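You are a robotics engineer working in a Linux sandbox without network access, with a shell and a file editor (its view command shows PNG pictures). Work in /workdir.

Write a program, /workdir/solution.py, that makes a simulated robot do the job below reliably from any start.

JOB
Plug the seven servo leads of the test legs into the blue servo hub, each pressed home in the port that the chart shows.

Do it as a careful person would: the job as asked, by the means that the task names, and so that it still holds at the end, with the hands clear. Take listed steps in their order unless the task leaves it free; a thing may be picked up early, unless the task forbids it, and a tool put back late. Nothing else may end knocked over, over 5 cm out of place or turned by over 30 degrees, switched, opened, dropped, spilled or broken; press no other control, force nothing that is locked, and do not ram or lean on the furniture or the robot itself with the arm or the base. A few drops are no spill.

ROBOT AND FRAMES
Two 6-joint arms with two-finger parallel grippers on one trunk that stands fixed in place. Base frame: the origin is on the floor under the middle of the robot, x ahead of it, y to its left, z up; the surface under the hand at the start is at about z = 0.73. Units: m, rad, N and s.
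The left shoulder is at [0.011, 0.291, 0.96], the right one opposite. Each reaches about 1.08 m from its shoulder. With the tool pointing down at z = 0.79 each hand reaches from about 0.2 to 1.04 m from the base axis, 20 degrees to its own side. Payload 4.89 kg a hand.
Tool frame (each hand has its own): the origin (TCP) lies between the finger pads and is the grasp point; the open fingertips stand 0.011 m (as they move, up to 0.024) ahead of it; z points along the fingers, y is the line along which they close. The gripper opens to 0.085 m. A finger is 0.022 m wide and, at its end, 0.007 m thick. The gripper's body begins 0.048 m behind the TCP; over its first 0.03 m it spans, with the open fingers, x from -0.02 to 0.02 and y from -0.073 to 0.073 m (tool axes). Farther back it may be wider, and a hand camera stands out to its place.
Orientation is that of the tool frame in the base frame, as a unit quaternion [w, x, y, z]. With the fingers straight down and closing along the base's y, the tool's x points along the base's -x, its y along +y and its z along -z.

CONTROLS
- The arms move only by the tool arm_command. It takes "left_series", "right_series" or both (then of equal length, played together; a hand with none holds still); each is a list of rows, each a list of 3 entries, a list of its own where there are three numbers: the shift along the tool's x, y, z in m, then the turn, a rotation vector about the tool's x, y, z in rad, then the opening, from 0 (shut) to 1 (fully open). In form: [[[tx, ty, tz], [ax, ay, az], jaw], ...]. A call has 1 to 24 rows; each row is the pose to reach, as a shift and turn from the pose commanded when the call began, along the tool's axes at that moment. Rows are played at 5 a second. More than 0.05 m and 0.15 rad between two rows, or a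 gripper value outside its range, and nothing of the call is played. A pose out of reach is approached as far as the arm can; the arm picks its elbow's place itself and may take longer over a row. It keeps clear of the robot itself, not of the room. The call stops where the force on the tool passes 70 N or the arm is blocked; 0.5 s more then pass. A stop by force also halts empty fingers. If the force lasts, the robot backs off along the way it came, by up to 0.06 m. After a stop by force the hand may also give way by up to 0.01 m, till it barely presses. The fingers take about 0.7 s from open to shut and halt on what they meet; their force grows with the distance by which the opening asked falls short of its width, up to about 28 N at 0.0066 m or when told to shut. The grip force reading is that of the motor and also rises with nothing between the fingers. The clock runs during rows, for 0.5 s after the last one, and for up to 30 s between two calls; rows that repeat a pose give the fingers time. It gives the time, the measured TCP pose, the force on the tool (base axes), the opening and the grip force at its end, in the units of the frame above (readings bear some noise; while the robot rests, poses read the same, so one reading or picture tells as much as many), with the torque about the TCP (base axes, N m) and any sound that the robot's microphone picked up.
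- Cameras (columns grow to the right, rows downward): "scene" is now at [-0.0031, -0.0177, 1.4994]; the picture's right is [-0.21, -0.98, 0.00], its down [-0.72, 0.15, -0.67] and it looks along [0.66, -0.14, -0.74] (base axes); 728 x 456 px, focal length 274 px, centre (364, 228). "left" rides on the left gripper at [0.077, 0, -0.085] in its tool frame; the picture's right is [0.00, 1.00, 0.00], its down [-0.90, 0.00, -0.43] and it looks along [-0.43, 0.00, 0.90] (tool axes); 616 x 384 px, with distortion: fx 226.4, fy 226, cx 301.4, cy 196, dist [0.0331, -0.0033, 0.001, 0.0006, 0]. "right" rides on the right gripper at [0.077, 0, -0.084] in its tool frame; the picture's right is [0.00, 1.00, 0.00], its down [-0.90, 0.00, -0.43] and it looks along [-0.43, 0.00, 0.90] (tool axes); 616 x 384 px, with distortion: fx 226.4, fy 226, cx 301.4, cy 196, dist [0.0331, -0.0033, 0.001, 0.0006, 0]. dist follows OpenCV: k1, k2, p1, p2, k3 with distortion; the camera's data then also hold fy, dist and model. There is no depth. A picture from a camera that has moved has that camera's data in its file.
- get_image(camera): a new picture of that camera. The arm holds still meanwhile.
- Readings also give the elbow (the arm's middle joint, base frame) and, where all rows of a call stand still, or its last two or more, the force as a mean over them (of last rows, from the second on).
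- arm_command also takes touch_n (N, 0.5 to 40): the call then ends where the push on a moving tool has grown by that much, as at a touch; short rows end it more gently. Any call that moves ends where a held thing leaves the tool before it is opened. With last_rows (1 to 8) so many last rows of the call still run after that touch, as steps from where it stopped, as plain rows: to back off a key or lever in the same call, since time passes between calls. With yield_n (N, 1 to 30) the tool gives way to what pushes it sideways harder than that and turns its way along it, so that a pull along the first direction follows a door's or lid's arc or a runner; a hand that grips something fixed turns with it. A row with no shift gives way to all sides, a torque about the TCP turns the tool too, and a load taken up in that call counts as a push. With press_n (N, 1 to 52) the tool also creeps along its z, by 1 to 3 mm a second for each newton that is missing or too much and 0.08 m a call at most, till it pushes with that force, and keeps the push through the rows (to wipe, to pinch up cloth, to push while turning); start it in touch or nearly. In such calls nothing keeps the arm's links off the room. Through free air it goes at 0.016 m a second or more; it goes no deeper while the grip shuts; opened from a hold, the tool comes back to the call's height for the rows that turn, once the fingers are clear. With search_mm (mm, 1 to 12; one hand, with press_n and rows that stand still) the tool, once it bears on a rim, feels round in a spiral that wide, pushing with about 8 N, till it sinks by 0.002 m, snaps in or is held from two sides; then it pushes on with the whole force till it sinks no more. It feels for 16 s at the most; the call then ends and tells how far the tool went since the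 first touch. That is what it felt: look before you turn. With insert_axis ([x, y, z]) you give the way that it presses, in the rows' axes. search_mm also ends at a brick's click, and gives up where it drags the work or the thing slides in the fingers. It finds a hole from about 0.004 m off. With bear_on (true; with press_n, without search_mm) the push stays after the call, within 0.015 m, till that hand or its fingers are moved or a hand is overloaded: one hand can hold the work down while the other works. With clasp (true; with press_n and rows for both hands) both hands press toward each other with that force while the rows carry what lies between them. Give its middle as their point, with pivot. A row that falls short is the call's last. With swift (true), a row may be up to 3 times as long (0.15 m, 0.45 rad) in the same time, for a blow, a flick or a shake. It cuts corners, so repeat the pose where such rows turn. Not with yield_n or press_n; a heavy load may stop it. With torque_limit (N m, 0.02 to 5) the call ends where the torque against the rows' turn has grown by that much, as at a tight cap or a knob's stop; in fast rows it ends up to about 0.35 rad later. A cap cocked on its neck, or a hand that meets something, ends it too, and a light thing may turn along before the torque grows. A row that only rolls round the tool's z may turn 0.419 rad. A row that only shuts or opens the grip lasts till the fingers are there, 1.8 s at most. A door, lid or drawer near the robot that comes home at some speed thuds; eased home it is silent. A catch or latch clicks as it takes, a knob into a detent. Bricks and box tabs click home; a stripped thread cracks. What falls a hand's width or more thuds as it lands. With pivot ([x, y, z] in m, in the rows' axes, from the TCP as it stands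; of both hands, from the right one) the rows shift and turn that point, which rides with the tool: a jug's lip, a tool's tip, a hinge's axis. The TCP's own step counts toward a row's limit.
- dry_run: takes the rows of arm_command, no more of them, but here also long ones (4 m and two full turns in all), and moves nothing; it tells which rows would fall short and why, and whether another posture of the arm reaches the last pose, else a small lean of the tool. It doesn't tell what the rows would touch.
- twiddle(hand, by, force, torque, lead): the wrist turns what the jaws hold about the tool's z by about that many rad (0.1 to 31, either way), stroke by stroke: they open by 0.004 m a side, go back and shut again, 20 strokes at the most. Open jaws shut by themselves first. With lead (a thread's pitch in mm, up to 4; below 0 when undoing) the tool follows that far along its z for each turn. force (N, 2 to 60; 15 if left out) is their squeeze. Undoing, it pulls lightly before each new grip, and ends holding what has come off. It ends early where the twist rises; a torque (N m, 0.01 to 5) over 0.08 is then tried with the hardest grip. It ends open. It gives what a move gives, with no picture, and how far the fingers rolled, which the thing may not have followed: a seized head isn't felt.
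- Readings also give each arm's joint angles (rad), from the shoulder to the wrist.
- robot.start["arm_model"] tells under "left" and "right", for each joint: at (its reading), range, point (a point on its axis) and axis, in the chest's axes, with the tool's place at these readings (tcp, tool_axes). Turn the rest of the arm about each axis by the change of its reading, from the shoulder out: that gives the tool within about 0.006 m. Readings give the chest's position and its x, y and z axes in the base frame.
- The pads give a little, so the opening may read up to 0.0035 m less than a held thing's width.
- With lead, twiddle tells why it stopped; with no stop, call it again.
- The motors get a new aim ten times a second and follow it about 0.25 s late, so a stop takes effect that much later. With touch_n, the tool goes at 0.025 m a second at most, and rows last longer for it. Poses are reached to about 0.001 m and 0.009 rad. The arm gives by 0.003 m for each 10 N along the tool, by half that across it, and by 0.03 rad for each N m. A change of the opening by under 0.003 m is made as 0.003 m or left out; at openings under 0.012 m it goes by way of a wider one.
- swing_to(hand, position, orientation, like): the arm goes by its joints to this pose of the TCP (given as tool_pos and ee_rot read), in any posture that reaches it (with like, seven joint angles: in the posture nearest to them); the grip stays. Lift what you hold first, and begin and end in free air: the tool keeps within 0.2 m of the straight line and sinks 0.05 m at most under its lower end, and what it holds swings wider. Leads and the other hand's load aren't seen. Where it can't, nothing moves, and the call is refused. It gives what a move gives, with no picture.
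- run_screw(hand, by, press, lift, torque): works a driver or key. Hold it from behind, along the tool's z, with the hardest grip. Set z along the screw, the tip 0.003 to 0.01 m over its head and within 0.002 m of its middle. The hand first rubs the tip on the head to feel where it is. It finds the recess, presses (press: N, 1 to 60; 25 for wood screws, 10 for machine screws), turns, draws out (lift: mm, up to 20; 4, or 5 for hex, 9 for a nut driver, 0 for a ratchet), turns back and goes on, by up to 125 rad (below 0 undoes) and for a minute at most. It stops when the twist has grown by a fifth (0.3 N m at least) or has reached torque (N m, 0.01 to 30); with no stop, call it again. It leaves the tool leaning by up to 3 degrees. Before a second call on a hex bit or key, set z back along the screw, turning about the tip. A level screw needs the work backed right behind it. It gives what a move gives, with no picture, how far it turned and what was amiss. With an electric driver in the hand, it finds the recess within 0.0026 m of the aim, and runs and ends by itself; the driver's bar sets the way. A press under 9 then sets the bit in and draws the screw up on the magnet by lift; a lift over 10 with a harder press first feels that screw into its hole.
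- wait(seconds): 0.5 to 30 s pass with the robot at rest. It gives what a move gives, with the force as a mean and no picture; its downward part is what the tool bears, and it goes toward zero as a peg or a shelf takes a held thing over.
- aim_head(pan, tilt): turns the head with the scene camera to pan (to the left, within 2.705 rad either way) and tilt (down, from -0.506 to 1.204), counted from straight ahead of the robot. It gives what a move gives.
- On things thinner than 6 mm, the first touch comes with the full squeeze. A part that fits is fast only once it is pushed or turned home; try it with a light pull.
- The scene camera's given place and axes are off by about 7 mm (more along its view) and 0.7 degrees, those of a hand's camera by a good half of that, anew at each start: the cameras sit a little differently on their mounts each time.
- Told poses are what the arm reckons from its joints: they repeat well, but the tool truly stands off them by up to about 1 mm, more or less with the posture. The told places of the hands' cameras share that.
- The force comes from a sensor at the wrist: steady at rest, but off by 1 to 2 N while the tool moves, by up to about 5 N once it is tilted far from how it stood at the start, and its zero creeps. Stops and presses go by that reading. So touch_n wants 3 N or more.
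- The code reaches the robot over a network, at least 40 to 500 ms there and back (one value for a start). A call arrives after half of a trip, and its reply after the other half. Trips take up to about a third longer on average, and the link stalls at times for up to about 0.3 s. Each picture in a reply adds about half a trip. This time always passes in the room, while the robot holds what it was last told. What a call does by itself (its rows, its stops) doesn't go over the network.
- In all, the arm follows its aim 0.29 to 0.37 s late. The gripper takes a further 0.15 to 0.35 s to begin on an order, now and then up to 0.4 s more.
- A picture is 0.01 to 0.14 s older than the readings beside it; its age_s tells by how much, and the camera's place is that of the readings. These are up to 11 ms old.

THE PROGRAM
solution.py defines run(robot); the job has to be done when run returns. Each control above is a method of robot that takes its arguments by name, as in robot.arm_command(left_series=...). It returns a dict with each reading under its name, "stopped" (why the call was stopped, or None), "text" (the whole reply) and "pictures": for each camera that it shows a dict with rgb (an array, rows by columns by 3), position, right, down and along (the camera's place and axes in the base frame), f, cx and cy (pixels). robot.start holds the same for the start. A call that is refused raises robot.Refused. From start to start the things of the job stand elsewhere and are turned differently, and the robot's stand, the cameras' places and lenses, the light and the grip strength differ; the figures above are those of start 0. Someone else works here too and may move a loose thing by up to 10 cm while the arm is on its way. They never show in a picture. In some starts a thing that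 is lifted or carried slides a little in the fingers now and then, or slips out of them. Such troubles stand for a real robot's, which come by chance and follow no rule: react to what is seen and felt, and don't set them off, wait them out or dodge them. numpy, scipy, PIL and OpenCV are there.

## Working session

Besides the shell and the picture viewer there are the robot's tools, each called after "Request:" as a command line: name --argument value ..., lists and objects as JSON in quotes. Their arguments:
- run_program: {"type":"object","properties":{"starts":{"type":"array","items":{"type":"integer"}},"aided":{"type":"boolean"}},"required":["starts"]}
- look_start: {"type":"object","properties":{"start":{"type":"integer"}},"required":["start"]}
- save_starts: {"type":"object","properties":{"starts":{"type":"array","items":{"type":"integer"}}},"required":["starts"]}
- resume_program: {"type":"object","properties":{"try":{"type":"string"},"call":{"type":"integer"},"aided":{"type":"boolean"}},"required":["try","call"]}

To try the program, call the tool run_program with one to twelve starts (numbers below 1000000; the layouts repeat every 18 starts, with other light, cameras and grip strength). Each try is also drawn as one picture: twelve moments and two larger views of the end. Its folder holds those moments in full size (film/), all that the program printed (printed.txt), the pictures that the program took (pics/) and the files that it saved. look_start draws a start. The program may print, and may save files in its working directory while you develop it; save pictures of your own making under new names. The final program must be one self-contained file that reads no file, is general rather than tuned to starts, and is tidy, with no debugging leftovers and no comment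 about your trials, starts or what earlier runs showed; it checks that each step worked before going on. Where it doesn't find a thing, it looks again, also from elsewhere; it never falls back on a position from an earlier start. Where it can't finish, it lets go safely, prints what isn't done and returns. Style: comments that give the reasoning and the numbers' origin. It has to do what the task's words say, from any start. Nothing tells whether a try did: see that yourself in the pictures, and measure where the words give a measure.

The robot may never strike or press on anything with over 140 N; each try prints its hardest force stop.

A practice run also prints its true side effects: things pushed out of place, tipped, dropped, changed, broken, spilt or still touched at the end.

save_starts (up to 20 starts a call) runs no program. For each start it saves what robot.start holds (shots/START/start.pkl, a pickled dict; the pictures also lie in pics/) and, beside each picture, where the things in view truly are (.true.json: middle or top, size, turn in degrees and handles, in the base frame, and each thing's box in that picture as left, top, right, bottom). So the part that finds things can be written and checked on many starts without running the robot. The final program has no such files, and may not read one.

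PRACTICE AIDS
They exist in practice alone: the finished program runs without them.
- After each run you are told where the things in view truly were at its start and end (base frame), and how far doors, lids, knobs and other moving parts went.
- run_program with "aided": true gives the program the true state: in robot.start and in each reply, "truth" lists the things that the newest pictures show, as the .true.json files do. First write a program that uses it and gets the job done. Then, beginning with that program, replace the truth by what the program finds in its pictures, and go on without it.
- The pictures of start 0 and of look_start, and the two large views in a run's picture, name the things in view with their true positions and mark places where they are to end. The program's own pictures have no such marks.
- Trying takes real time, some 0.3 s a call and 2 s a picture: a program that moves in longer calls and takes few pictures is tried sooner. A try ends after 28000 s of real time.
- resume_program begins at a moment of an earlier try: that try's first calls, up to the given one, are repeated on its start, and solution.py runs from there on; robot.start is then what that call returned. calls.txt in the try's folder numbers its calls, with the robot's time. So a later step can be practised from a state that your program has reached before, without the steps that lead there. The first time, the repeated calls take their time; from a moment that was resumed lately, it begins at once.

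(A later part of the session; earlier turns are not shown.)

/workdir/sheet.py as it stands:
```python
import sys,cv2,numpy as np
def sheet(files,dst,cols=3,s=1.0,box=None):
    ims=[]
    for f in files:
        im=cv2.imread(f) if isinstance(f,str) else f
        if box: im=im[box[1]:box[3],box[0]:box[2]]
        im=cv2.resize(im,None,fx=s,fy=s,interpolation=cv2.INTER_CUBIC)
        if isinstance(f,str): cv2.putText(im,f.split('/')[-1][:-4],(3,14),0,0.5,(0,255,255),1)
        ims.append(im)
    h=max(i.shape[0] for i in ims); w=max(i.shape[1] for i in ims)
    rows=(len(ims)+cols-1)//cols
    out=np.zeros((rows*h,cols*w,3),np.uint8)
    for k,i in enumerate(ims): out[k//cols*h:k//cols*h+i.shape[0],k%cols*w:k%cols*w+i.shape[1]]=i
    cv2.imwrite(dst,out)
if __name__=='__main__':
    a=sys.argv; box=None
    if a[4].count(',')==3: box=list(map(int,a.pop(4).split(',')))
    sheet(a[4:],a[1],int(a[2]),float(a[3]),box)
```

```bash
cd /workdir; sed -n 290,560p src/f_job.py; cat dev_spy.py; cat lg.py t20.py t25.py
```

```text
        return [shifted(plug, UP * 0.02 + slack / 2), high, shifted(high, away),
                pose(apply(self.hub, [-0.02, np.clip(y, -0.15, 0.15), 0.057]), axes)]

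    def resting_places(self, colour, table):
        """Flat poses from which the plug can be taken for the socket, those most like its last one first."""
        y = self.local(self.seen[colour][:3, 3])[1]
        rest = self.rests.get(colour, lying(apply(self.hub, [0.04, np.copysign(0.17, y), 0]), 0, table))
        middle, legs = centre_of(rest), self.legs[:3, 3]
        # Leads are known to reach the end sockets, 0.24 m from the plate's middle with their arch.
        tether = max(np.linalg.norm((middle - legs)[:2]) + 5 * MM, 0.24)
        shifts = sorted(product(np.arange(-10, 11) * 0.012, repeat=2), key=lambda shift: np.hypot(*shift))

        def free(plug):
            return (np.linalg.norm((centre_of(plug) - legs)[:2]) < tether
                    and clearance(plug, BODY_FACES.reshape(-1, 3), self.obstacles(colour))[0] > 0.018
                    and self.ready_grip(colour, plug, 6 * MM))

        places = []
        for yaw in yaw_of(rest) + np.arange(-18, 19) * 0.26:
            if abs(yaw) < WRIST_YAW - 0.2:
                places += islice(filter(free, (lying(middle + [*shift, 0], yaw, table) for shift in shifts)), 6)
        # A turn counts as far as it moves the lead 5 cm behind the plug.
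        return sorted(places, key=lambda plug: np.linalg.norm(centre_of(plug) - middle) + 0.05 * gap(plug, rest)[1])

    def put_down(self, arm, colour, hold, way, plug):
        """Carry the plug along the way and set it on the table by feel."""
        tool = plug @ hold
        # Where the fingers reach past the plug, it falls the last few millimetres.
        tool = off_table(tool, arm.opening, arm.table)
        arm.move(*[each @ hold for each in way], shifted(tool, UP * 0.006), stride=25 * MM)
        arm.feel(5, tool)
        self.seen[colour] = plug

    def release(self, arm):
        arm.grip(arm.opening + 9 * MM)
        arm.move(arm.aim @ pose([0, 0, -0.02]), stride=0.01)

    def lean_over(self, arm, plug):
        """Change from any grip to the lean for the socket, turning about the fingers' lower corner.

        The palm bends the lead as it comes down, so the fingers stay close round the plug meanwhile.
        """
        arm.grip(CAGE)
        start, end = arm.aim @ CORNER, plug @ HOLD @ CORNER
        way = [between(start, end, share) @ np.linalg.inv(CORNER) for share in np.linspace(0.1, 1, 10)]
        if arm.feel(10, *[off_table(tool, CAGE, arm.table + MM) for tool in way]) > 3 * MM:
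            raise Mishap("the hand has no room to lean")

    def loose_grips(self, colour, plug, table):
        """(tool, opening) for taking the plug in any way from above, the most upright first."""
        across = min(plug[:3, 1], plug[:3, 0], key=lambda axis: abs(axis[2]))
        down = across * across[2] - UP
        down /= np.linalg.norm(down)
        tilts = [(lean, roll) for lean in (0, -20, 20, -40, 40) for roll in (0, -10, 10, -20, 20)]
        for lean, roll in sorted(tilts, key=lambda tilt: abs(tilt[0]) + 3 * abs(tilt[1])):
            for closing in (across, -across):
                axes = np.c_[np.cross(closing, down), closing, down] @ turn([0, np.radians(lean), 0])
                tool = pose(centre_of(plug), axes @ turn([np.radians(roll), 0, 0])) @ pose([0, 0, 4 * MM - FINGERTIP])
                for opening in OPENINGS:
                    grip = off_table(tool, opening, table)
                    for grip in (shifted(grip, UP * rise) for rise in (0, 2 * MM, 4 * MM)):
                        if abs(yaw_of(grip)) < WRIST_YAW and self.room(column(grip), opening, colour) > 0:
                            yield grip, opening
                            break

    def lay_out(self, colour, plug, failures):
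        """Take the plug in any grip and set it down in a flat, free place; gives the arm and that place."""
        table = self.left.table
        places = self.resting_places(colour, table)
        grips = list(islice(self.loose_grips(colour, plug, table), 24))
        if failures > 1:
            # What foils two grips in a row is likely to lie beside the plug: another grip, another place.
            places = [place for place in places if np.linalg.norm(centre_of(place) - centre_of(plug)) > 0.01]
            grips = grips[2 * failures - 2:] + grips[:2 * failures - 2]
        # A plug on its side cannot be laid flat, as the hand would lie on the table. Leaning by
        # 45 degrees it is past its balance and falls flat.
        for rolls in ((0, 180), (45, -45, 135, -135)):
            for (tool, opening), place, roll in product(grips, places, rolls):
                goal = place @ pose([0, 0, 0], turn([0, 0, np.radians(roll)]))
                end = shifted(goal @ np.linalg.inv(plug) @ tool, UP * 8 * MM)
                if (abs(yaw_of(end)) > WRIST_YAW or abs(yaw_of(end) - yaw_of(tool)) > 2.9 or end[2, 2] > -0.55
                        or apply(end, hand_points(WIDE))[:, 2].min() < table - 4 * MM
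                        or self.room(column(end), opening, colour) < 0):
                    continue
                for arm in self.behind_first(place):
                    if self.can_fly(arm, tool, shifted(tool, UP * 0.05), end):
                        self.come_down(arm, colour, tool, opening)
                        self.close_on(arm, tool, (THICK - 3 * MM, WIDE + 6 * MM))
                        way = [shifted(plug, UP * 0.008), shifted(goal, UP * 0.008)]
                        if not lies_flat(plug, table) or gap(plug, goal)[0] > 0.07:
                            way = self.ascent(plug, plug[:3, :3]) + self.ascent(goal, goal[:3, :3])[::-1]
                        self.put_down(arm, colour, np.linalg.inv(plug) @ arm.pose, way, goal)
                        return arm, lying(centre_of(place), yaw_of(place), arm.table)
        raise Mishap("the fingers cannot get at it")

    def take(self, colour, plug, failures):
        """(arm, hold) with the plug in the grip for the socket, or None if it had first to be laid flat."""
        flat = lies_flat(plug, self.left.table)
        opening = flat and not self.hemmed_in(plug) and failures % 3 < 2 and self.ready_grip(colour, plug)
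        for arm in self.behind_first(plug) if opening else ():
            if self.can_fly(arm, shifted(plug @ HOLD, [0.01, 0, 0])):
                self.come_down(arm, colour, plug @ HOLD, OPENINGS[1] if failures % 3 else opening)
                return arm, self.pick(arm, colour, plug)
        arm, place = self.lay_out(colour, plug, failures)
        if flat and arm.aim[:3, 1] @ place[:3, 1] > 0.9 and arm.reaches(place @ HOLD):
            self.lean_over(arm, place)
            return arm, self.pick(arm, colour, place)
        return self.release(arm)

    # ------------------------------------------------------------ plugging in

    def push(self, arm, goal, idle):
        """Push down by growing steps, giving way to the socket's side force; True if the plug snaps in.

        The push is steered by position: a stop by force would back off and draw the plug out again.
        """
        snapped, height = False, np.inf
        for _ in range(9):
            arm.bear(goal)
            force, sunk, height = arm.force - idle, height - arm.pose[2, 3], arm.pose[2, 3]
            snapped |= arm.heard("snap")
            if force[2] > FULL_PUSH - 4 and (snapped or sunk < 0.25 * MM):
                break
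            give = np.clip(force[:2] / SIDE_STIFFNESS, -0.7 * MM, 0.7 * MM)
            goal = shifted(goal, [*give, -np.clip((FULL_PUSH - force[2]) / STIFFNESS, 0, 4 * MM)])
        return snapped

    def let_go(self, arm):
        """Ease the push, open by no more than the neighbours allow, and draw the fingers off."""
        arm.bear(pose(arm.pose[:3, 3] + [0.3 * MM, 0, -0.5 * MM], arm.aim[:3, :3]))
        arm.grip(LET_GO)
        back = arm.aim @ pose([0, 0, -0.03])
        arm.move(back, shifted(back, [-0.02, 0, 0.03]), stride=0.012)

    def plug_in(self, arm, colour, hold):
        """Press the held plug home. Gives the hold as last seen if it would not go in, else None."""
        port = arm.port(self.ports[colour])
        # The camera cannot see how far the plug has swung toward or away from it, so misses are
        # followed up along that line. The socket's chamfer draws a plug in from 1.3 mm off.
        for miss in (0, 2, -2, 4, -4, 6, -6):
            aim = port @ pose([(0.5 - miss) * MM, 0, 0])
            arm.move(aim @ pose([0, 0, -NOSE - 5 * MM]) @ hold, stride=0.012)
            hold = self.regard(arm, colour, hold)
            if not -6 * MM < hold[2, 3] - HOLD[2, 3] < 4 * MM:
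                break
            arm.move(aim @ pose([0, 0, -NOSE - 2.5 * MM]) @ hold, stride=5 * MM)
            snapped = self.push(arm, aim @ pose([0, 0, -4.5 * MM]) @ hold, arm.force)
            # Without the sound, the depth tells: the catch lies 3.5 mm above home.
            if snapped or (arm.pose @ np.linalg.inv(self.regard(arm, colour, hold)))[2, 3] < port[2, 3] + 2.5 * MM:
                return self.let_go(arm)
            arm.move(raised(arm.pose, (port @ hold)[2, 3] + NOSE + 5 * MM), stride=4 * MM)
        return hold

    def connect(self, colour):
        """Take one plug from wherever it is to its socket."""
        failures = 0
        for _ in range(6):
            try:
                plug = self.locate(colour)
                if plug is None:
                    return print(f"{colour} plug: it is not to be seen")
                taken = self.take(colour, plug, failures)
                if taken is None:
                    failures += failures % 3 == 2
                    continue
                arm, hold = taken
                port = arm.port(self.ports[colour])
                lane = [port @ pose([0.02, 0, -0.055]), port @ pose([0, 0, -0.04])]
                arm.move(*[each @ hold for each in self.ascent(self.seen[colour], port[:3, :3]) + lane], stride=25 * MM)
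                hold = self.plug_in(arm, colour, self.regard(arm, colour, hold))
                if hold is None:
                    return self.home.add(colour)
                print(f"{colour} plug: it does not go in; laying it down for a new grip")
                place = (self.resting_places(colour, arm.table) + [self.seen[colour]])[0]
                self.put_down(arm, colour, hold, (self.ascent(place, port[:3, :3]) + lane)[::-1], place)
                self.release(arm)
            except Mishap as why:
                print(f"{colour} plug: {why}")
                failures += 1
                self.free_hands(colour)

    def free_hands(self, colour=None):
        """After a mishap: set down what a hand still holds, open it and lift it clear."""
        for arm in self.arms:
            for _ in range(3):
                try:
                    if arm.jaw == 0:
                        if colour:
                            self.seen[colour] = arm.pose @ np.linalg.inv(HOLD)
                        if arm.opening > 5 * MM and arm.pose[2, 3] > arm.table + 0.035:
                            arm.feel(4, shifted(arm.aim, UP * (arm.table + 0.025 - arm.aim[2, 3])))
                        arm.grip(max(arm.opening + 6 * MM, LET_GO))
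                    arm.move(raised(arm.aim, TABLE_Z + SAFE_HEIGHT), stride=0.02)
                    break
                except Mishap as why:
                    print(f"{arm.name} hand: {why}")

    # ------------------------------------------------------------ checking

    def inspect(self):
        """{colour: pose} of the plugs that stand in their sockets, seen from low in front."""
        arm = self.left if self.left.aim[2, 3] < self.right.aim[2, 3] else self.right
        goals = [arm.hub @ pose([-0.055, way * arm.side * 0.04, 0.07], facing(0, np.radians(42))) for way in (1, -1)]
        self.fly(arm, goals[0])
        views = [arm.look()]
        arm.move(goals[1])
        views.append(arm.look())
        standing = {}
        for colour, index in self.ports.items():
            # The socket leaves a plug free to rise and to lean a little.
            starts = [arm.port(index) @ pose([0, 0, -rise * MM]) for rise in range(0, 9, 2)]
            score, plug = climb(plug_score(views, colour, lit=False, nose=0), starts, [0, 0, 2 * MM, 0.1, 0.1, 0])
            # White hardly stands out from the table, but it hides the socket's black hole.
            if (score > 0.25 or colour == "white") and shows(views, arm.port(index) @ pose([0, 0, 3 * MM]), colour):
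                standing[colour] = shifted(plug, self.hub[:3, 3] - arm.hub[:3, 3])
        return standing

    def press_again(self, colour, rise):
        """Take a plug that stands proud in its socket by the usual grip and press it home."""
        arm = self.nearer_first(port_places(self.hub)[self.ports[colour]])[0]
        tool = shifted(arm.port(self.ports[colour]), UP * rise) @ HOLD
        arm.grip(WIDE + 5 * MM)
        self.fly(arm, tool @ pose([0, 0, -0.03]))
        self.close_on(arm, tool, (WIDE - 1.5 * MM, WIDE + 1.5 * MM))
        self.push(arm, shifted(arm.aim, -2 * MM * UP), arm.force)
        self.let_go(arm)

    def work(self):
        self.survey()
        order = self.order()
        for _ in range(4):
            for colour in order:
                if colour not in self.home:
                    self.connect(colour)
            rises = {colour: plug[2, 3] - self.hub[2, 3] for colour, plug in self.inspect().items()}
            print("rises", ' '.join('%s %.1f' % (c[0], r / MM) for c, r in rises.items()))
            self.home = set(rises)
            proud = [colour for colour in rises if rises[colour] > 1.8 * MM]
            if len(rises) == len(order) and not proud:
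                return
            for colour in proud:
                try:
                    self.press_again(colour, rises[colour])
                except Mishap as why:
                    print(f"{colour} plug: {why}")
                    self.free_hands()


def run(robot):
    job = Job(robot)
    try:
        job.work()
    except (Mishap, robot.Refused) as why:
        print(f"Cannot go on: {why}")
    job.free_hands()
    for arm in job.arms:
        job.park(arm)
    left = [colour for colour in COLOURS if colour not in job.home]
    print(f"Not plugged in: {', '.join(left)}" if left else "All seven leads are plugged in.")


import pickle,sys,traceback,time
np.set_printoptions(precision=4,suppress=True,linewidth=200)
LIMIT=430; LOG=[]; TAG=['']; DETAIL=[]; SPY=[None]
_print=print
def note(*a): DETAIL.append('#%d '%SPY[0].n+' '.join(map(str,a)))
def print(*a): note('PRINT',*a); _print('#%d'%SPY[0].n,*[str(x)[:150] for x in a])
class Spy:
    def __init__(s,r): s._r=r; s.start=r.start; s.Refused=r.Refused; s.truth={}; s.n=0; s.last=r.start; s.note(r.start)
    def note(s,g):
        for t in g.get('truth',[]): s.truth[t['name']]=t
    def __getattr__(s,k):
        def f(**kw):
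            if s.n>LIMIT and TAG[0]!='end': raise KeyError('too many calls')
            g=getattr(s._r,k)(**kw); s.n+=1
            if k=='get_image': s.note(g); LOG.append((s.n,TAG[0],kw['camera'],{a:b for a,b in s.last.items() if a not in('pictures','truth','arm_model')},g))
            elif 'left_tool_pos' in g: s.last=g
            if k=='dry_run' and 'short' in g['text']: note('dry',g['text'][:160])
            if g.get('heard') or g.get('stopped'): note('heard',g.get('heard'),'stop',str(g.get('stopped'))[:120])
            if 'pop' in str(g.get('heard')) or 'thud' in str(g.get('heard')): _print('#%d'%s.n,TAG[0],'heard',g.get('heard'))
            return g
        return f
def tinfo(c):
    t=SPY[0].truth.get(c+' plug'); return 'truth %s yaw %s tilt %s'%(t['centre'],t['yaw'],t['tilt']) if t else ''
def pinfo(p): return 'None' if p is None else 'c %s yaw %.0f tilt %.0f up %.2f'%(apply(p,[0,0,-0.0105]),np.degrees(np.arctan2(-p[1,2],-p[0,2]))+90,np.degrees(np.arccos(-p[2,2])),p[2,0])
def tagged(name):
    f=getattr(Job,name)
    def g(self,*a,**k):
        old=TAG[0]; c=[x for x in a if isinstance(x,str)]
        if name!='regard' or True: TAG[0]=(c[0]+' ' if c else '')+name
        try: out=f(self,*a,**k)
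        finally: TAG[0]=old
        if name=='locate': note(c[0],'located',pinfo(out),tinfo(c[0]))
        if name=='pick': note(c[0],'picked',pinfo(self.seen[c[0]]),tinfo(c[0]),'hold',1e3*(out-HOLD)[:3,3],a[0].name,a[0].opening)
        if name=='regard': note(c[0],'regard',1e3*(out-HOLD)[:3,3],pinfo(a[0].pose@np.linalg.inv(out)),tinfo(c[0])); self._hold=out; self._c=c[0]
        if name=='lay_out': print(c[0],'laid out from',pinfo(a[1]),'to',pinfo(self.seen[c[0]])[:32],out[0].name)
        if name=='meet_hub': note(a[0].name,'hub',a[0].hub[:3,3],np.degrees(yaw_of(a[0].hub)),a[0].mount); META[a[0].name]=(a[0].hub,a[0].mount.copy())
        if name=='survey': note('legs',self.local(self.legs[:3,3]),self.ports,self.order()); META['state']=(self.legs,self.furniture,self.ports,dict(self.seen),dict(self.rests))
        if name=='push' and not out: _print('#%d'%SPY[0].n,getattr(self,'_c',''),'miss')
        if name=='let_go': note('let go',a[0].opening)
        if name=='inspect':
            for k,p in out.items(): note('inspect',k,pinfo(p),tinfo(k))
        return out
    setattr(Job,name,g)
META={}
for name in 'meet_hub meet_legs meet_chart survey locate pick regard lay_out lean_over push let_go inspect press_again'.split(): tagged(name)
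def logged(name):
    f=globals()[name]
    def g(*a,**k):
        out=f(*a,**k); note(name,*[x for x in a if isinstance(x,str)],'%.2f'%out[0],pinfo(out[1]) if name[5] in 'lt' and name!='find_legs' else ''); return out
    globals()[name]=g
for name in 'find_lying find_tumbled find_legs find_chart find_hub'.split(): logged(name)
_climb=climb
def climb(score,starts,spread,count=600,rounds=6):
    out=_climb(score,starts,spread,count,rounds)
    if sys._getframe(1).f_code.co_name in('pick','regard','inspect'): note('  fit',sys._getframe(1).f_code.co_name,'%.2f'%out[0])
    return out
_bear=Arm.bear
def bear(self,goal):
    _bear(self,goal); J=META['job']
    if hasattr(J,'_hold'): note('  bear',(1e3*((self.pose@np.linalg.inv(J._hold))[:3,3]-self.port(J.ports[J._c])[:3,3])).round(1),(self.force-sys._getframe(1).f_locals.get('idle',0)).round(1))
Arm.bear=bear
_init=Job.__init__
def init(self,robot): _init(self,robot); META['job']=self
Job.__init__=init
_run=run
def run(robot):
    robot=SPY[0]=Spy(robot); t0=time.process_time()
    try: _run(robot)
    except Exception: _print(traceback.format_exc()[-900:])
    finally:
        TAG[0]='end'; robot.get_image(camera='scene')
        for c in COLOURS: note(c,tinfo(c))
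        note('cpu',time.process_time()-t0)
        META.pop('job',None); pickle.dump(LOG,open('log.pkl','wb')); pickle.dump(META,open('meta.pkl','wb')); open('detail.txt','w').write('\n'.join(DETAIL)+'\n')
import sys,pickle,cv2,numpy as np,re
from sheet import sheet
def load(run): return pickle.load(open(f'{run}/log.pkl','rb'))
def show(run,pat,dst='v/a.png',cols=3,s=1.0,box=None,gamma=1.0):
    ims=[]
    for n,tag,c,st,g in load(run):
        if re.search(pat,f'{n} {tag} {c}'):
            im=g['pictures'][c]['rgb'][...,::-1].copy()
            if box: im=im[box[1]:box[3],box[0]:box[2]]
            im=(255*(im/255.)**gamma).astype(np.uint8)
            im=cv2.resize(im,None,fx=s,fy=s,interpolation=cv2.INTER_CUBIC)
            cv2.putText(im,f'{n} {tag} {c}',(3,14),0,0.5,(0,255,255),1); ims.append(im)
    sheet(ims,dst,cols); print(len(ims))
if __name__=='__main__':
    a=sys.argv
    show(a[1],a[2],a[3] if len(a)>3 else 'v/a.png',int(a[4]) if len(a)>4 else 3,float(a[5]) if len(a)>5 else 1,list(map(int,a[6].split(','))) if len(a)>6 else None,float(a[7]) if len(a)>7 else 1)
import sys,pickle,time,numpy as np
from core import *
np.set_printoptions(precision=3,suppress=True,linewidth=200)
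def pairs(run,pat):
    import re
    L=pickle.load(open(f'{run}/log.pkl','rb')); M=pickle.load(open(f'{run}/meta.pkl','rb'))
    out=[]
    for a,b in zip(L,L[1:]):
        if b[0]-a[0]==2 and a[2]==b[2] and re.search(pat,a[1]) and a[1]==b[1]:
            c=a[2]; hub,mount=M[c]
            views=[View(x[4]['pictures'][c],mount) for x in(a,b)]
            mid=(np.array(a[3][c+'_tool_pos'])+b[3][c+'_tool_pos'])/2-[0.01,0,0]
            tr={t['name']:t for x in(a,b) for t in x[4].get('truth',[])}
            out.append((b[0],views,mid,hub,tr))
    return out
from t20 import *
from sheet import sheet
def draw(views,p,half=40,s=6):
    ims=[]
    for v in views:
        c=v.project(centre_of(p)).astype(int); x0,y0=max(c[0]-half,0),max(c[1]-half,0)
        im=np.clip(v.rgb[y0:y0+2*half,x0:x0+2*half,::-1],0,255).astype(np.uint8); im=cv2.resize(im,None,fx=s,fy=s,interpolation=cv2.INTER_CUBIC)
        im=cv2.copyMakeBorder(im,0,2*half*s-im.shape[0],0,2*half*s-im.shape[1],0)
        for F,col in((BODY_FACES,(0,255,0)),(BOOT_FACES,(0,0,255)),(NOSE_FACES,(255,255,0))):
            for f in F: cv2.polylines(im,[((v.project(apply(p,f))-[x0,y0]+.5)*s).astype(np.int32)],False,col,1)
        ims.append(im)
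    return ims
if __name__=='__main__':
    n,views,mid,hub,tr=[p for p in pairs('runs/015_start2','survey') if p[0]==49][0]
    s,p=find_tumbled(views,'white',hub,mid,(0.1,0.16)); print(s,p)
    sheet(draw(views,p),'v/a.png',2)
```

```bash
cd /workdir; ls runs runs/016_start6 runs/018* ; cat x1.py x2.py; sed -n 1,80p runs/016_start0/detail.txt | cut -c1-200
```

```text
runs:
002_start1
003_start1
004_start1
005_start1
006_start1
007_start1
008_start1
009_start1
010_start1
011_start1
012_start1
013_start11
013_start13
013_start16
013_start2
013_start5
013_start7
014_start13
015_start11
015_start13
015_start2
015_start5
016_start0
016_start11
016_start2
016_start3
016_start4
016_start6
016_start8
016_start9
017_start3
018_start6

runs/016_start6:
calls.txt
detail.txt
film
film.png
log.pkl
meta.pkl
pics
printed.txt
solution.py

runs/018_start6:
calls.txt
film
film.png
pics
printed.txt
solution.py


np.set_printoptions(precision=2,suppress=True,linewidth=200)
def run(robot):
    arm=Arm(robot,'left'); arm.jaw=0
    arm.hub=pose([0.55625,-0.0993,0.76134],turn([0,0,0.00129]))
    port=arm.port(1); hold=shifted(HOLD,np.array([-0.54,-0.82,0.45])*MM)
    idle=arm.force; t0=np.array(arm.reading('torque'))
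    goal=port@pose([0.5*MM,0,-4.5*MM])@hold
    def log(tag):
        p=arm.pose@np.linalg.inv(hold); f=arm.force-idle; t=np.array(arm.reading('torque'))-t0
        t=t+np.cross(arm.pose[:3,3]-p[:3,3],f)
        print(tag,1e3*(p[:3,3]-port[:3,3]),np.degrees(rotvec(p[:3,:3]@port[:3,:3].T)),'F',f,'T@shoulder mNm',(1e3*t).round(0),arm.reply.get('heard'),'%.4f'%arm.opening)
    log('0')
    for k in range(5):
        arm.bear(goal); log('push'); force=arm.force-idle
        give = np.clip(force[:2] / SIDE_STIFFNESS, -0.7 * MM, 0.7 * MM)
        goal = shifted(goal, [*give, -np.clip((FULL_PUSH - force[2]) / STIFFNESS, 0, 4 * MM)])
    for d in ([0,1,0],[0,0,0],[1,0,0],[-1,0,0],[0,-1,0],[0,0,0],[0,0,-2],[0,0,-4]):
        arm.bear(shifted(goal,np.array(d)*MM)); log(str(d))


np.set_printoptions(precision=2,suppress=True,linewidth=200)
def run(robot):
    J=Job(robot); arm=J.right; arm.jaw=0
    arm.hub=J.hub=J.left.hub=pose([0.606,0.05,0.7596]); J.legs=J.hub@pose([0.198,0,-0.03])
    port=arm.port(4); hold=HOLD; plug=arm.pose@np.linalg.inv(HOLD)
    J.left.move(pose([0.5,0.36,1.0],facing(-0.6,0.3)),pose([0.62,0.29,0.93],facing(-1.45,0.9)))
    idle=arm.force
    lane = [port @ pose([0.02, 0, -0.055]), port @ pose([0, 0, -0.04])]
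    P=arm.steps([e@hold for e in J.ascent(plug,port[:3,:3])+lane],25*MM)
    for k in range(0,len(P),3):
        arm.play(P[k:k+3]+P[k:k+3][-1:])
        g=robot.get_image(camera='left'); t=[t for t in g['truth'] if t['name']=='white plug']
        p=arm.pose@np.linalg.inv(hold)
        print(k,1e3*J.local(p[:3,3]),arm.force-idle,1e3*(np.array(t[0]['centre'])-centre_of(p))@p[:3,:3] if t else '')
#4 find_hub 0.49 
#16 right hub [ 0.6062 -0.1491  0.7604] 0.20763824834154793 [ 0.0007  0.0003  0.0039 -0.0049  0.004  -0.0002]
#19 find_hub 0.63 
#20 dry left hand would fall short: row 1 (row 1: joint 3 at its end (1 is at the shoulder); short by 0.014 m and 0.035 rad; no clear posture reaches the last pose from
#32 left hub [ 0.6048 -0.1503  0.7612] 0.07386606012810472 [ 0.0023 -0.0019 -0.0064 -0.0015  0.0033 -0.0095]
#32 find_legs 0.33 
#34 find_chart 0.95 
#39 find_lying purple 0.00 None
#39 find_lying orange 0.00 None
#39 find_lying green 0.00 None
#39 find_lying white 0.34 c [ 0.5972 -0.0239  0.7367] yaw -89 tilt 90 up 1.00
#39 find_lying blue 0.76 c [ 0.5438 -0.0056  0.7367] yaw 93 tilt 90 up 1.00
#39 find_lying yellow 0.80 c [0.5535 0.0644 0.7367] yaw 89 tilt 90 up 1.00
#39 find_lying red 0.79 c [0.5555 0.1467 0.7367] yaw 92 tilt 90 up 1.00
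#45 find_lying purple 0.00 None
#45 find_lying orange 0.00 None
#45 find_lying green 0.72 c [ 0.6082 -0.3222  0.7359] yaw 95 tilt 90 up 1.00
#45 find_lying white 0.74 c [ 0.6821 -0.1233  0.7359] yaw 8 tilt 90 up 1.00
#50 find_lying purple 0.72 c [ 0.5863 -0.4447  0.7359] yaw 88 tilt 90 up 1.00
#50 find_lying orange 0.79 c [ 0.6063 -0.3859  0.7359] yaw 94 tilt 90 up 1.00
#50 legs [ 0.1975  0.0004 -0.03  ] {'purple': 3, 'orange': 6, 'green': 2, 'white': 4, 'blue': 0, 'yellow': 5, 'red': 1} ['white', 'green', 'purple', 'orange', 'yellow', 'red', 'blue']
#56 find_lying white 0.71 c [ 0.6808 -0.1245  0.7367] yaw 7 tilt 90 up 1.00
#56 find_tumbled white 0.71 c [ 0.6813 -0.1244  0.7358] yaw 8 tilt 91 up 1.00
#56 white located c [ 0.6808 -0.1245  0.7367] yaw 7 tilt 90 up 1.00 truth [0.682, -0.124, 0.735] yaw 8.0 tilt 90
#64 heard None stop stopped in row 3 (right hand): the force on the tool changed by as much as was asked; the commanded pose now lies on the
#64 PRINT white laid out from c [ 0.6808 -0.1245  0.7367] yaw 7 tilt 90 up 1.00 to c [ 0.6808 -0.1725  0.7367] yaw  right
#68   fit pick 0.66
#71 white picked c [ 0.6783 -0.1677  0.7359] yaw 14 tilt 90 up 1.00 truth [0.678, -0.168, 0.736] yaw 14.0 tilt 89 hold [ 0.1731  0.     -0.2948] right 0.0152
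#74   fit regard 0.38
#74 white regard [ 0.1731 -0.0764  0.8838] c [ 0.6065 -0.1772  0.8114] yaw 82 tilt 0 up 0.00 truth [0.607, -0.177, 0.811] yaw 89.0 tilt 1
#76   fit regard 0.34
#76 white regard [ 0.1731 -0.05    0.5208] c [ 0.6062 -0.1774  0.7837] yaw 82 tilt 0 up 0.00 truth [0.606, -0.177, 0.783] yaw 89.0 tilt 1
#78   bear [-0.2  0.2  6.8] [ 0.5 -1.1  5.2]
#79   bear [-0.2  0.1  6.7] [-0.1 -2.4 14.2]
#80 heard snap stop None
#80   bear [-0.3 -0.5  0.1] [ 0.5 -0.8  8. ]
#81   bear [-0.3 -0.4 -0.2] [-1.  -1.5 16.5]
#82   bear [-0.3 -0.1 -0.4] [-1.  -1.7 21.5]
#83   bear [-0.4 -0.3 -0.1] [2.8 0.  4.4]
#85 let go 0.018
#90 find_lying green 0.76 c [ 0.6078 -0.3223  0.7359] yaw 96 tilt 90 up 1.00
#90 green located c [ 0.6078 -0.3223  0.7359] yaw 96 tilt 90 up 1.00 truth [0.607, -0.322, 0.735] yaw 95.0 tilt 90
#94   fit pick 0.88
#97 green picked c [ 0.6078 -0.322   0.7359] yaw 95 tilt 90 up 1.00 truth [0.607, -0.322, 0.735] yaw 95.0 tilt 90 hold [-0.3269  0.     -0.0872] right 0.0149
#100   fit regard 0.49
#100 green regard [-0.3269 -0.3522  0.0394] c [ 0.6052 -0.1211  0.8106] yaw 222 tilt 0 up -0.00 truth [0.606, -0.122, 0.81] yaw 90.0 tilt 0
#102   fit regard 0.41
#102 green regard [-0.3269 -0.3851 -0.0394] c [ 0.6054 -0.1214  0.7839] yaw 222 tilt 0 up -0.00 truth [0.606, -0.122, 0.783] yaw 90.0 tilt 0
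#104   bear [-0.1  0.   6.5] [ 1.  -0.5  5. ]
#105   bear [-0.1  0.3  4.7] [ 0.8 -1.1 10.4]
#106 heard snap stop None
#106   bear [-0.1  0.2 -0. ] [-0.8 -0.3  7.8]
#107   bear [-0.2  0.3 -0.1] [ 0.3 -1.3 16.4]
#108   bear [-0.2  0.2 -0.2] [-1.8  1.1 23.2]
#109   bear [-0.2  0.2 -0.2] [3.4 0.7 4.4]
#111 let go 0.018
#116 find_lying purple 0.77 c [ 0.5861 -0.4447  0.7359] yaw 90 tilt 90 up 1.00
#116 purple located c [ 0.5861 -0.4447  0.7359] yaw 90 tilt 90 up 1.00 truth [0.586, -0.445, 0.735] yaw 89.0 tilt 90
#120   fit pick 0.87
#123 purple picked c [ 0.586  -0.4448  0.7359] yaw 90 tilt 90 up 1.00 truth [0.586, -0.445, 0.735] yaw 89.0 tilt 90 hold [0.2731 0.     0.6487] right 0.0149
#126   fit regard 0.49
#126 purple regard [0.2731 0.0092 0.4693] c [ 0.6063 -0.1495  0.8111] yaw 238 tilt 0 up -0.00 truth [0.607, -0.15, 0.81] yaw 90.0 tilt 2
#128   fit regard 0.48
#128 purple regard [ 0.2731 -0.1144  0.6969] c [ 0.6058 -0.1493  0.7843] yaw 227 tilt 0 up -0.00 truth [0.606, -0.15, 0.784] yaw 90.0 tilt 2
#130   bear [0.3 0.6 7.2] [ 0.1 -1.1  6.6]
#131   bear [0.1 0.  4.8] [-0.2 -1.5 11.2]
#132 heard snap stop None
#132   bear [-0.   0.1  0.1] [-0.3 -1.6  8.4]
#133   bear [-0.1  0.1 -0. ] [-1.7 -2.4 16.1]
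#134   bear [-0.2 -0.1  0. ] [-1.2  0.4 23.1]
#135   bear [ 0.1 -0.   0.2] [2.2 0.7 3.5]
#137 let go 0.018
#142 find_lying orange 0.81 c [ 0.6062 -0.3858  0.7359] yaw 95 tilt 90 up 1.00
#142 orange located c [ 0.6062 -0.3858  0.7359] yaw 95 tilt 90 up 1.00 truth [0.606, -0.386, 0.735] yaw 94.0 tilt 90
#146   fit pick 0.91
#149 orange picked c [ 0.6059 -0.3859  0.7359] yaw 95 tilt 90 up 1.00 truth [0.606, -0.386, 0.735] yaw 94.0 tilt 90 hold [ 0.4731  0.     -0.2459] right 0.0152
#151   fit regard 0.64
#151 orange regard [ 0.4731 -0.5147  0.1773] c [ 0.6057 -0.2329  0.8111] yaw -83 tilt 0 up -0.00 truth [0.606, -0.234, 0.81] yaw 90.0 tilt 1
#153   fit regard 0.58
#153 orange regard [ 0.4731 -0.3154  0.0388] c [ 0.6063 -0.2332  0.7835] yaw -83 tilt 0 up -0.00 truth [0.606, -0.234, 0.783] yaw 90.0 tilt 1
```

View /workdir/start0/pics/000_scene.png

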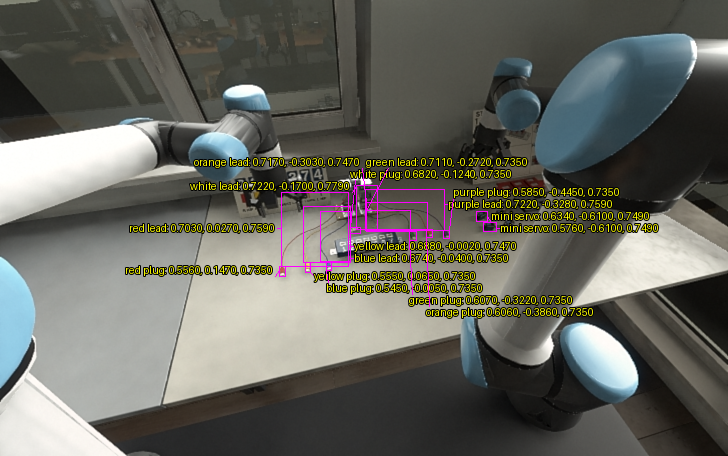

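```bash
cd /workdir; python3 lg.py runs/016_start6 'regard' v/a.png 5 1.5 220,150,400,330; grep -n "regard" runs/016_start6/detail.txt | cut -c1-190 | head -20
```

```text
15
28:#74   fit regard 0.12
29:#74 white regard [ 0.1274  0.     -0.3772] c [0.6066 0.0209 0.8096] yaw 198 tilt 0 up -0.00 truth [0.605, 0.022, 0.822] yaw 89.0 tilt 1
30:#76   fit regard 0.01
31:#76 white regard [ 0.1274  0.     -0.3772] c [0.6068 0.021  0.7836] yaw 216 tilt 0 up -0.00 truth [0.605, 0.022, 0.796] yaw 89.0 tilt 1
37:#83   fit regard 0.12
38:#83 white regard [ 0.1274  0.     -0.3772] c [0.6065 0.0209 0.7678] yaw -90 tilt 1 up -0.01 truth [0.605, 0.022, 0.78] yaw 89.0 tilt 1
46:#101   fit regard 0.54
47:#101 green regard [-0.2726  0.3833 -0.5743] c [0.6065 0.0777 0.809 ] yaw 15 tilt 0 up 0.00 truth [0.606, 0.079, 0.809] yaw 90.0 tilt 1
48:#103   fit regard 0.47
49:#103 green regard [-0.2726  0.1174 -0.5863] c [0.6063 0.0777 0.7829] yaw 15 tilt 0 up 0.00 truth [0.606, 0.079, 0.783] yaw 90.0 tilt 1
62:#127   fit regard 0.57
63:#127 purple regard [ 0.4274  0.2497 -1.1261] c [0.6067 0.0492 0.8096] yaw 110 tilt 0 up 0.00 truth [0.608, 0.05, 0.809] yaw 89.0 tilt 10
64:#129   fit regard 0.54
65:#129 purple regard [ 0.4274 -0.0164 -1.424 ] c [0.6074 0.0494 0.7829] yaw 148 tilt 0 up 0.00 truth [0.608, 0.05, 0.782] yaw 89.0 tilt 10
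79:#153   fit regard 0.71
80:#153 orange regard [-0.0726  0.2429 -0.2518] c [ 0.6064 -0.0348  0.8098] yaw -52 tilt 0 up -0.00 truth [0.606, -0.034, 0.81] yaw 89.0 tilt 1
81:#155   fit regard 0.69
82:#155 orange regard [-0.0726  0.1023 -0.497 ] c [ 0.6063 -0.0347  0.7835] yaw -52 tilt 0 up -0.00 truth [0.606, -0.034, 0.783] yaw 89.0 tilt 1
95:#180   fit regard 0.64
96:#180 yellow regard [-0.5331 -0.9426 -0.281 ] c [ 0.6058 -0.0037  0.8113] yaw 186 tilt 0 up -0.00 truth [0.606, -0.005, 0.81] yaw 90.0 tilt 8
```

View /workdir/v/a.png

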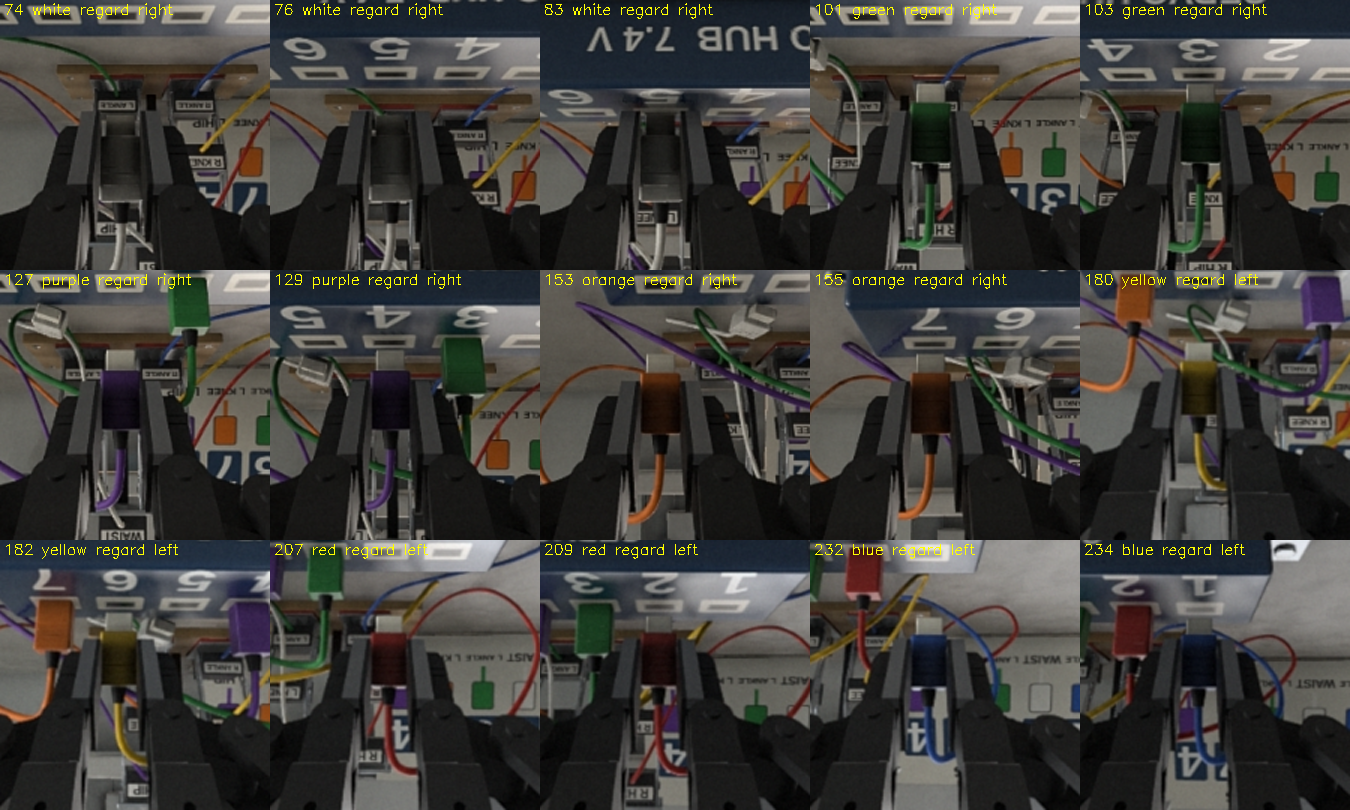

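```bash
cd /workdir; for d in runs/015* runs/016*; do echo $d $(grep -B3 "let go" $d/detail.txt | grep bear | awk '{print}' | sed 's/.*bear //' | tr -d '[]' | awk '{printf "%s/%s ", $3,$6}'); done; grep -n -A14 "yellow picked" runs/016_start8/detail.txt | cut -c1-170; grep -n -A28 "purple picked" runs/016_start6/detail.txt | cut -c1-170;  grep -n -A22 "yellow picked" runs/016_start6/detail.txt | cut -c1-170; cat runs/017_start3/printed.txt | head -20
```

```text
runs/015_start11 0.5/10.1 0.4/18.9 0.3/2.5 0.2/13.9 0.2/20.4 0.4/2. -0.1/16.6 -0.1/23.2 -0./2.3 0.4/16.8 0.4/19.9 0.4/1.8 0.3/17.1 0.2/21.9 0.3/2.6 -0.1/15.3 -0.3/22.1 -0.2/1.9 0.1/15.7 0./20.6 0.1/1.6
runs/015_start13 0./13.8 -0.2/23.4 -0.1/6.2 0.5/15. 0.3/22. 0.3/4.8 0./15.4 -0.1/20.2 -0.1/6.1 -0.1/14.9 -0.1/20.8 -0.2/6. 0.1/13.2 -0./20.1 0./5.5 -0.4/13.3 -0.6/21.8 -0.4/5.4 0.2/15.6 0.2/19.2 0.3/4.7
runs/015_start2 0.1/8.5 -0./18.3 0.1/4.4 0.3/16.1 0.1/22.6 0.3/4.5 0.1/17. 0./21.8 0.1/5.1 -0.1/13.8 -0.3/21.1 -0.2/4.2 -0./16.7 0.2/20.6 0.3/4.1 0./15.5 -0./21.3 -0./4.4
runs/015_start5 -0.1/14.7 -0.2/20.4 -0.2/1.9 -0.3/14.3 -0.3/20.2 -0.3/1.8 -0./16.9 -0.2/21.5 -0.1/1.5 0.2/15.2 0.1/21.7 0.2/1.4 0.3/16.3 0.1/20.4 0.2/4. 0.4/16.3 0.3/20.9 0.4/3.9 0.7/17.3 0.6/21.3 0.7/3.9
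runs/016_start0 -0.2/16.5 -0.4/21.5 -0.1/4.4 -0.1/16.4 -0.2/23.2 -0.2/4.4 -0./16.1 0./23.1 0.2/3.5 0.1/16.1 0./22.1 -0.2/4.3 -0.2/12.7 -0.3/19.3 -0.2/3.5 -0.1/14. -0.1/20.1 -0./3.4 -0.3/16.3 -0.4/19.8 -0.4/4.3
runs/016_start11 0.4/17. 0.5/21.5 0.5/1.7 0.5/9.8 0.4/19.4 0.4/2.8 -0.2/16.2 -0.2/20.6 -0.2/1.9 -0.4/16.1 -0.5/21.4 -0.4/1.4
runs/016_start2 0.1/16.5 0.1/22.9 0.1/4.6 -0.1/15.5 -0.1/22. 0./4.4 0./16.4 -0.1/20.5 0.1/4.3 -0.4/16.2 -0.5/21.3 -0.3/4.5 0.5/13.4 0.4/20.3 0.6/4.7 0./13.4 -0.2/21.5 -0./3.9 0.2/17.5 0.1/21.6 0.2/6.3
runs/016_start3 0.1/16.1 0./22.4 0.1/2.5 0.1/15. -0.2/22.5 0./2.3 0.2/15.3 0.1/22.1 0.1/2.2 -0.1/16.8 -0.1/21.2 -0.1/2.8 -0.4/13.3 -0.2/20.9 -0.1/-0.1 0.4/8.3 0.3/18.2 0.2/0.4
runs/016_start4 0.2/17.9 0.1/20.5 0.3/1.7 0.5/17.4 0.3/21.9 0.3/2.8 0./15.8 -0.2/22.2 0.2/1.5 -0.9/13.6 -1.1/23. -1./1.8 -0.3/12.3 -0.3/21.4 -0.2/5.1 0.1/17.6 0.1/19.6 0.1/5.8 -0./13.7 -0.2/20.2 -0.1/4.9
runs/016_start6 -2.3/6. 0.3/15.6 0.2/19.6 0.3/5.7 -1.4/15.9 -2.1/19.8 -2./6.5 0.2/14.9 0.1/20.4 0.2/5.9 -1.2/13.3 -1.4/20.9 -1.2/3.2 0.6/17.3 0.5/22.3 0.6/2.7 0.7/16.8 0.4/20.9 0.6/3.
runs/016_start8 0.1/17.1 0./21.5 0.1/2.3 0.1/14.7 -0./20.6 0.1/3.3 -0.1/12.4 -0.2/21.1 -0.1/2.6 -0.9/14. -0.9/21.5 -0.9/2.7 1.2/16.2 1./21. 1.3/1.3 0./16.1 0./21.9 0./2. -0.2/16.5 -0.4/21.1 -0.2/1.6
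runs/016_start9 0.3/14.4 0.2/21.7 0.2/2.3 1.3/17.7 1.2/19.4 1.2/4.3
91:#172 yellow picked c [0.5333 0.2999 0.7361] yaw 88 tilt 90 up 1.00 truth [0.534, 0.3, 0.735] yaw 87.0 tilt 90 hold [ 0.0258  0.     -0.1213] left 0.0147
92-#175   fit regard 0.67
93-#175 yellow regard [ 0.0258 -0.4835 -2.7241] c [ 0.5565 -0.0047  0.8083] yaw 2 tilt 0 up 0.00 truth [0.556, -0.005, 0.808] yaw 90.0 tilt 4
94-#177   fit regard 0.68
95-#177 yellow regard [ 0.0258 -0.3759 -2.4643] c [ 0.5553 -0.0056  0.7843] yaw 2 tilt 0 up 0.00 truth [0.555, -0.006, 0.784] yaw 90.0 tilt 4
96-#179   bear [ 0.3 -0.4  6.4] [ 1.8 -0.5  4.3]
97-#180   bear [ 0.4 -0.4  5.8] [-0.9  0.5 11.4]
98-#181   bear [ 0.6 -0.5  3.6] [-1.1  1.4 14.5]
99-#182 heard snap stop None
100-#182   bear [ 0.2 -0.4  1.2] [-1.6  1.5 16.2]
101-#183   bear [ 0.1 -0.3  1. ] [-1.3 -0.2 21. ]
102-#184   bear [ 0.2 -0.4  1.3] [ 1.5 -1.5  1.3]
103-#186 let go 0.0173
104-#191 find_lying red 0.77 c [0.5108 0.3452 0.7361] yaw 93 tilt 90 up 1.00
105-#191 red located c [0.5108 0.3452 0.7361] yaw 93 tilt 90 up 1.00 truth [0.511, 0.345, 0.735] yaw 92.0 tilt 90
61:#124 purple picked c [ 0.5627 -0.2062  0.7351] yaw 87 tilt 90 up 1.00 truth [0.562, -0.206, 0.735] yaw 86.0 tilt 90 hold [ 0.4274  0.     -0.4758] right 0.015
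62-#127   fit regard 0.57
63-#127 purple regard [ 0.4274  0.2497 -1.1261] c [0.6067 0.0492 0.8096] yaw 110 tilt 0 up 0.00 truth [0.608, 0.05, 0.809] yaw 89.0 tilt 10
64-#129   fit regard 0.54
65-#129 purple regard [ 0.4274 -0.0164 -1.424 ] c [0.6074 0.0494 0.7829] yaw 148 tilt 0 up 0.00 truth [0.608, 0.05, 0.782] yaw 89.0 tilt 10
66-#131   bear [-0.5 -0.3  7.5] [-0.8 -1.   6.1]
67-#132   bear [-0.4 -0.2  6.7] [-1.4 -2.7 12. ]
68-#133   bear [-0.1  0.   5.5] [ 0.8 -1.9 16.5]
69-#134   bear [-0.2 -0.6  3.3] [-0.6 -2.  15. ]
70-#135 heard snap stop None
71-#135   bear [-0.5 -0.2 -1.4] [-2.4 -0.6 15.9]
72-#136   bear [-1.6  0.  -2.1] [-3.5 -0.7 19.8]
73-#137   bear [-1.6  0.  -2. ] [2.2 2.3 6.5]
74-#139 let go 0.0178
75-#144 find_lying orange 0.80 c [ 0.5772 -0.1624  0.7351] yaw 92 tilt 90 up 1.00
76-#144 orange located c [ 0.5772 -0.1624  0.7351] yaw 92 tilt 90 up 1.00 truth [0.577, -0.162, 0.735] yaw 92.0 tilt 90
77-#148   fit pick 0.90
78-#151 orange picked c [ 0.5772 -0.1625  0.7351] yaw 92 tilt 90 up 1.00 truth [0.577, -0.162, 0.735] yaw 92.0 tilt 90 hold [-0.0726  0.     -0.0407] right 0.0147
79-#153   fit regard 0.71
80-#153 orange regard [-0.0726  0.2429 -0.2518] c [ 0.6064 -0.0348  0.8098] yaw -52 tilt 0 up -0.00 truth [0.606, -0.034, 0.81] yaw 89.0 tilt 1
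81-#155   fit regard 0.69
82-#155 orange regard [-0.0726  0.1023 -0.497 ] c [ 0.6063 -0.0347  0.7835] yaw -52 tilt 0 up -0.00 truth [0.606, -0.034, 0.783] yaw 89.0 tilt 1
83-#157   bear [-0.4  0.1  7.2] [-0.6 -0.8  4.5]
84-#158   bear [-0.5 -0.1  6.9] [-1.5 -2.4 11.9]
85-#159 heard snap stop None
86-#159   bear [-0.3 -0.2  0.3] [-0.4 -1.   8.4]
87-#160   bear [-0.3 -0.2  0.2] [-1.2 -1.6 14.9]
88-#161   bear [-0.4 -0.3  0.1] [ 0.4 -0.8 20.4]
89-#162   bear [-0.3 -0.2  0.2] [2.2 2.9 5.9]
94:#177 yellow picked c [0.5784 0.2694 0.7365] yaw 96 tilt 90 up 1.00 truth [0.578, 0.268, 0.735] yaw 96.0 tilt 90 hold [-0.5331  0.      0.0669] left 0.015
95-#180   fit regard 0.64
96-#180 yellow regard [-0.5331 -0.9426 -0.281 ] c [ 0.6058 -0.0037  0.8113] yaw 186 tilt 0 up -0.00 truth [0.606, -0.005, 0.81] yaw 90.0 tilt 8
97-#182   fit regard 0.61
98-#182 yellow regard [-0.5331 -0.739  -0.2714] c [ 0.605  -0.0054  0.7849] yaw 186 tilt 0 up -0.00 truth [0.605, -0.006, 0.784] yaw 90.0 tilt 8
99-#184   bear [-0.   0.3  7.6] [-1.   1.5  6.6]
100-#185   bear [0.  0.2 7.6] [-0.8  2.6 15.1]
101-#186   bear [0.4 0.1 7.1] [ 0.4  3.3 19.6]
102-#187   bear [ 1.2 -0.1  6. ] [ 6.4 -0.5 11. ]
103-#188 heard snap stop None
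104-#188   bear [ 1.1  0.  -1.2] [ 0.9 -0.9 13.3]
105-#189   bear [ 1.1  0.1 -1.4] [-0.6  0.5 20.9]
106-#190   bear [ 1.2  0.1 -1.2] [ 1.1 -0.1  3.2]
107-#192 let go 0.0178
108-#197 find_lying red 0.77 c [0.55   0.3169 0.7365] yaw 93 tilt 90 up 1.00
109-#197 red located c [0.55   0.3169 0.7365] yaw 93 tilt 90 up 1.00 truth [0.549, 0.316, 0.735] yaw 92.0 tilt 90
110-#201   fit pick 0.91
111-#204 red picked c [0.5499 0.3172 0.7365] yaw 93 tilt 90 up 1.00 truth [0.549, 0.316, 0.735] yaw 92.0 tilt 90 hold [-0.2331  0.     -0.1888] left 0.0147
112-#207   fit regard 0.62
113-#207 red regard [-0.2331 -0.5773  0.5942] c [0.6059 0.1081 0.8117] yaw -50 tilt 0 up -0.00 truth [0.607, 0.107, 0.81] yaw 90.0 tilt 1
114-#209   fit regard 0.60
115-#209 red regard [-0.2331 -0.9374  0.9421] c [0.6054 0.1067 0.7852] yaw -50 tilt 0 up -0.00 truth [0.606, 0.106, 0.784] yaw 90.0 tilt 1
116-#211   bear [-1.  -0.   7.2] [-3.5 -0.9  7.3]
0 [-0.56  0.15 10.12] [ 0.19 -0.13 -0.24] F [0. 0. 0.] T@shoulder mNm [0. 0. 0.] None 0.0148
push [-0.84 -0.25  7.03] [-0.39 -0.18  0.26] F [-0.2  0.3  4.9] T@shoulder mNm [18.  1. 14.] None 0.0148
push [-0.93 -0.26  5.29] [-0.32 -0.65  0.41] F [-0.5  0.5 11.2] T@shoulder mNm [ 7. 29. 20.] None 0.0148
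push [-0.74 -0.38  4.63] [-0.58 -1.05  0.43] F [-1.5  2.  17.5] T@shoulder mNm [-56.  11.  19.] None 0.0148
push [-0.79 -0.36  4.36] [-0.62 -1.16  0.54] F [-1.3  2.7 20.1] T@shoulder mNm [-146.   19.  -45.] None 0.0148
push [-1.09 -0.23  3.26] [-1.   -1.16  0.25] F [-2.   1.5 20. ] T@shoulder mNm [-289.  -71.  -81.] None 0.0148
[0, 1, 0] [-1.07 -0.06  2.85] [-1.22 -1.41  0.17] F [-0.2 -1.6 20.1] T@shoulder mNm [-315.  -59.  -78.] None 0.0148
[0, 0, 0] [-1.12 -0.08  2.81] [-1.15 -1.31  0.32] F [-2.2  1.2 21.6] T@shoulder mNm [-351.  -53.  -85.] None 0.0148
[1, 0, 0] [-1.04 -0.08  2.8 ] [-1.15 -1.26  0.32] F [-4.5  2.  22.4] T@shoulder mNm [-362.  -28. -102.] None 0.0148
[-1, 0, 0] [-0.92 -0.12  2.69] [-1.05 -1.52  0.36] F [ 0.3  2.6 21. ] T@shoulder mNm [-319.  -97.  -83.] None 0.0148
[0, -1, 0] [-0.87 -0.05  2.65] [-0.94 -1.41  0.4 ] F [-2.   3.5 21.8] T@shoulder mNm [-314. -102.  -82.] None 0.0148
[0, 0, 0] [-0.97 -0.05  2.65] [-0.94 -1.41  0.4 ] F [-1.6  3.5 21.7] T@shoulder mNm [-324.  -54.  -92.] None 0.0148
[0, 0, -2] [-0.97 -0.08  2.45] [-1.15 -1.41  0.32] F [-2.7  1.7 22.9] T@shoulder mNm [-324.  -79.  -75.] None 0.0148
[0, 0, -4] [-0.92  0.02 -0.08] [-0.58 -1.31  0.43] F [-1.  -1.1 22.4] T@shoulder mNm [63. 75. 81.] snap 0.0148
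```

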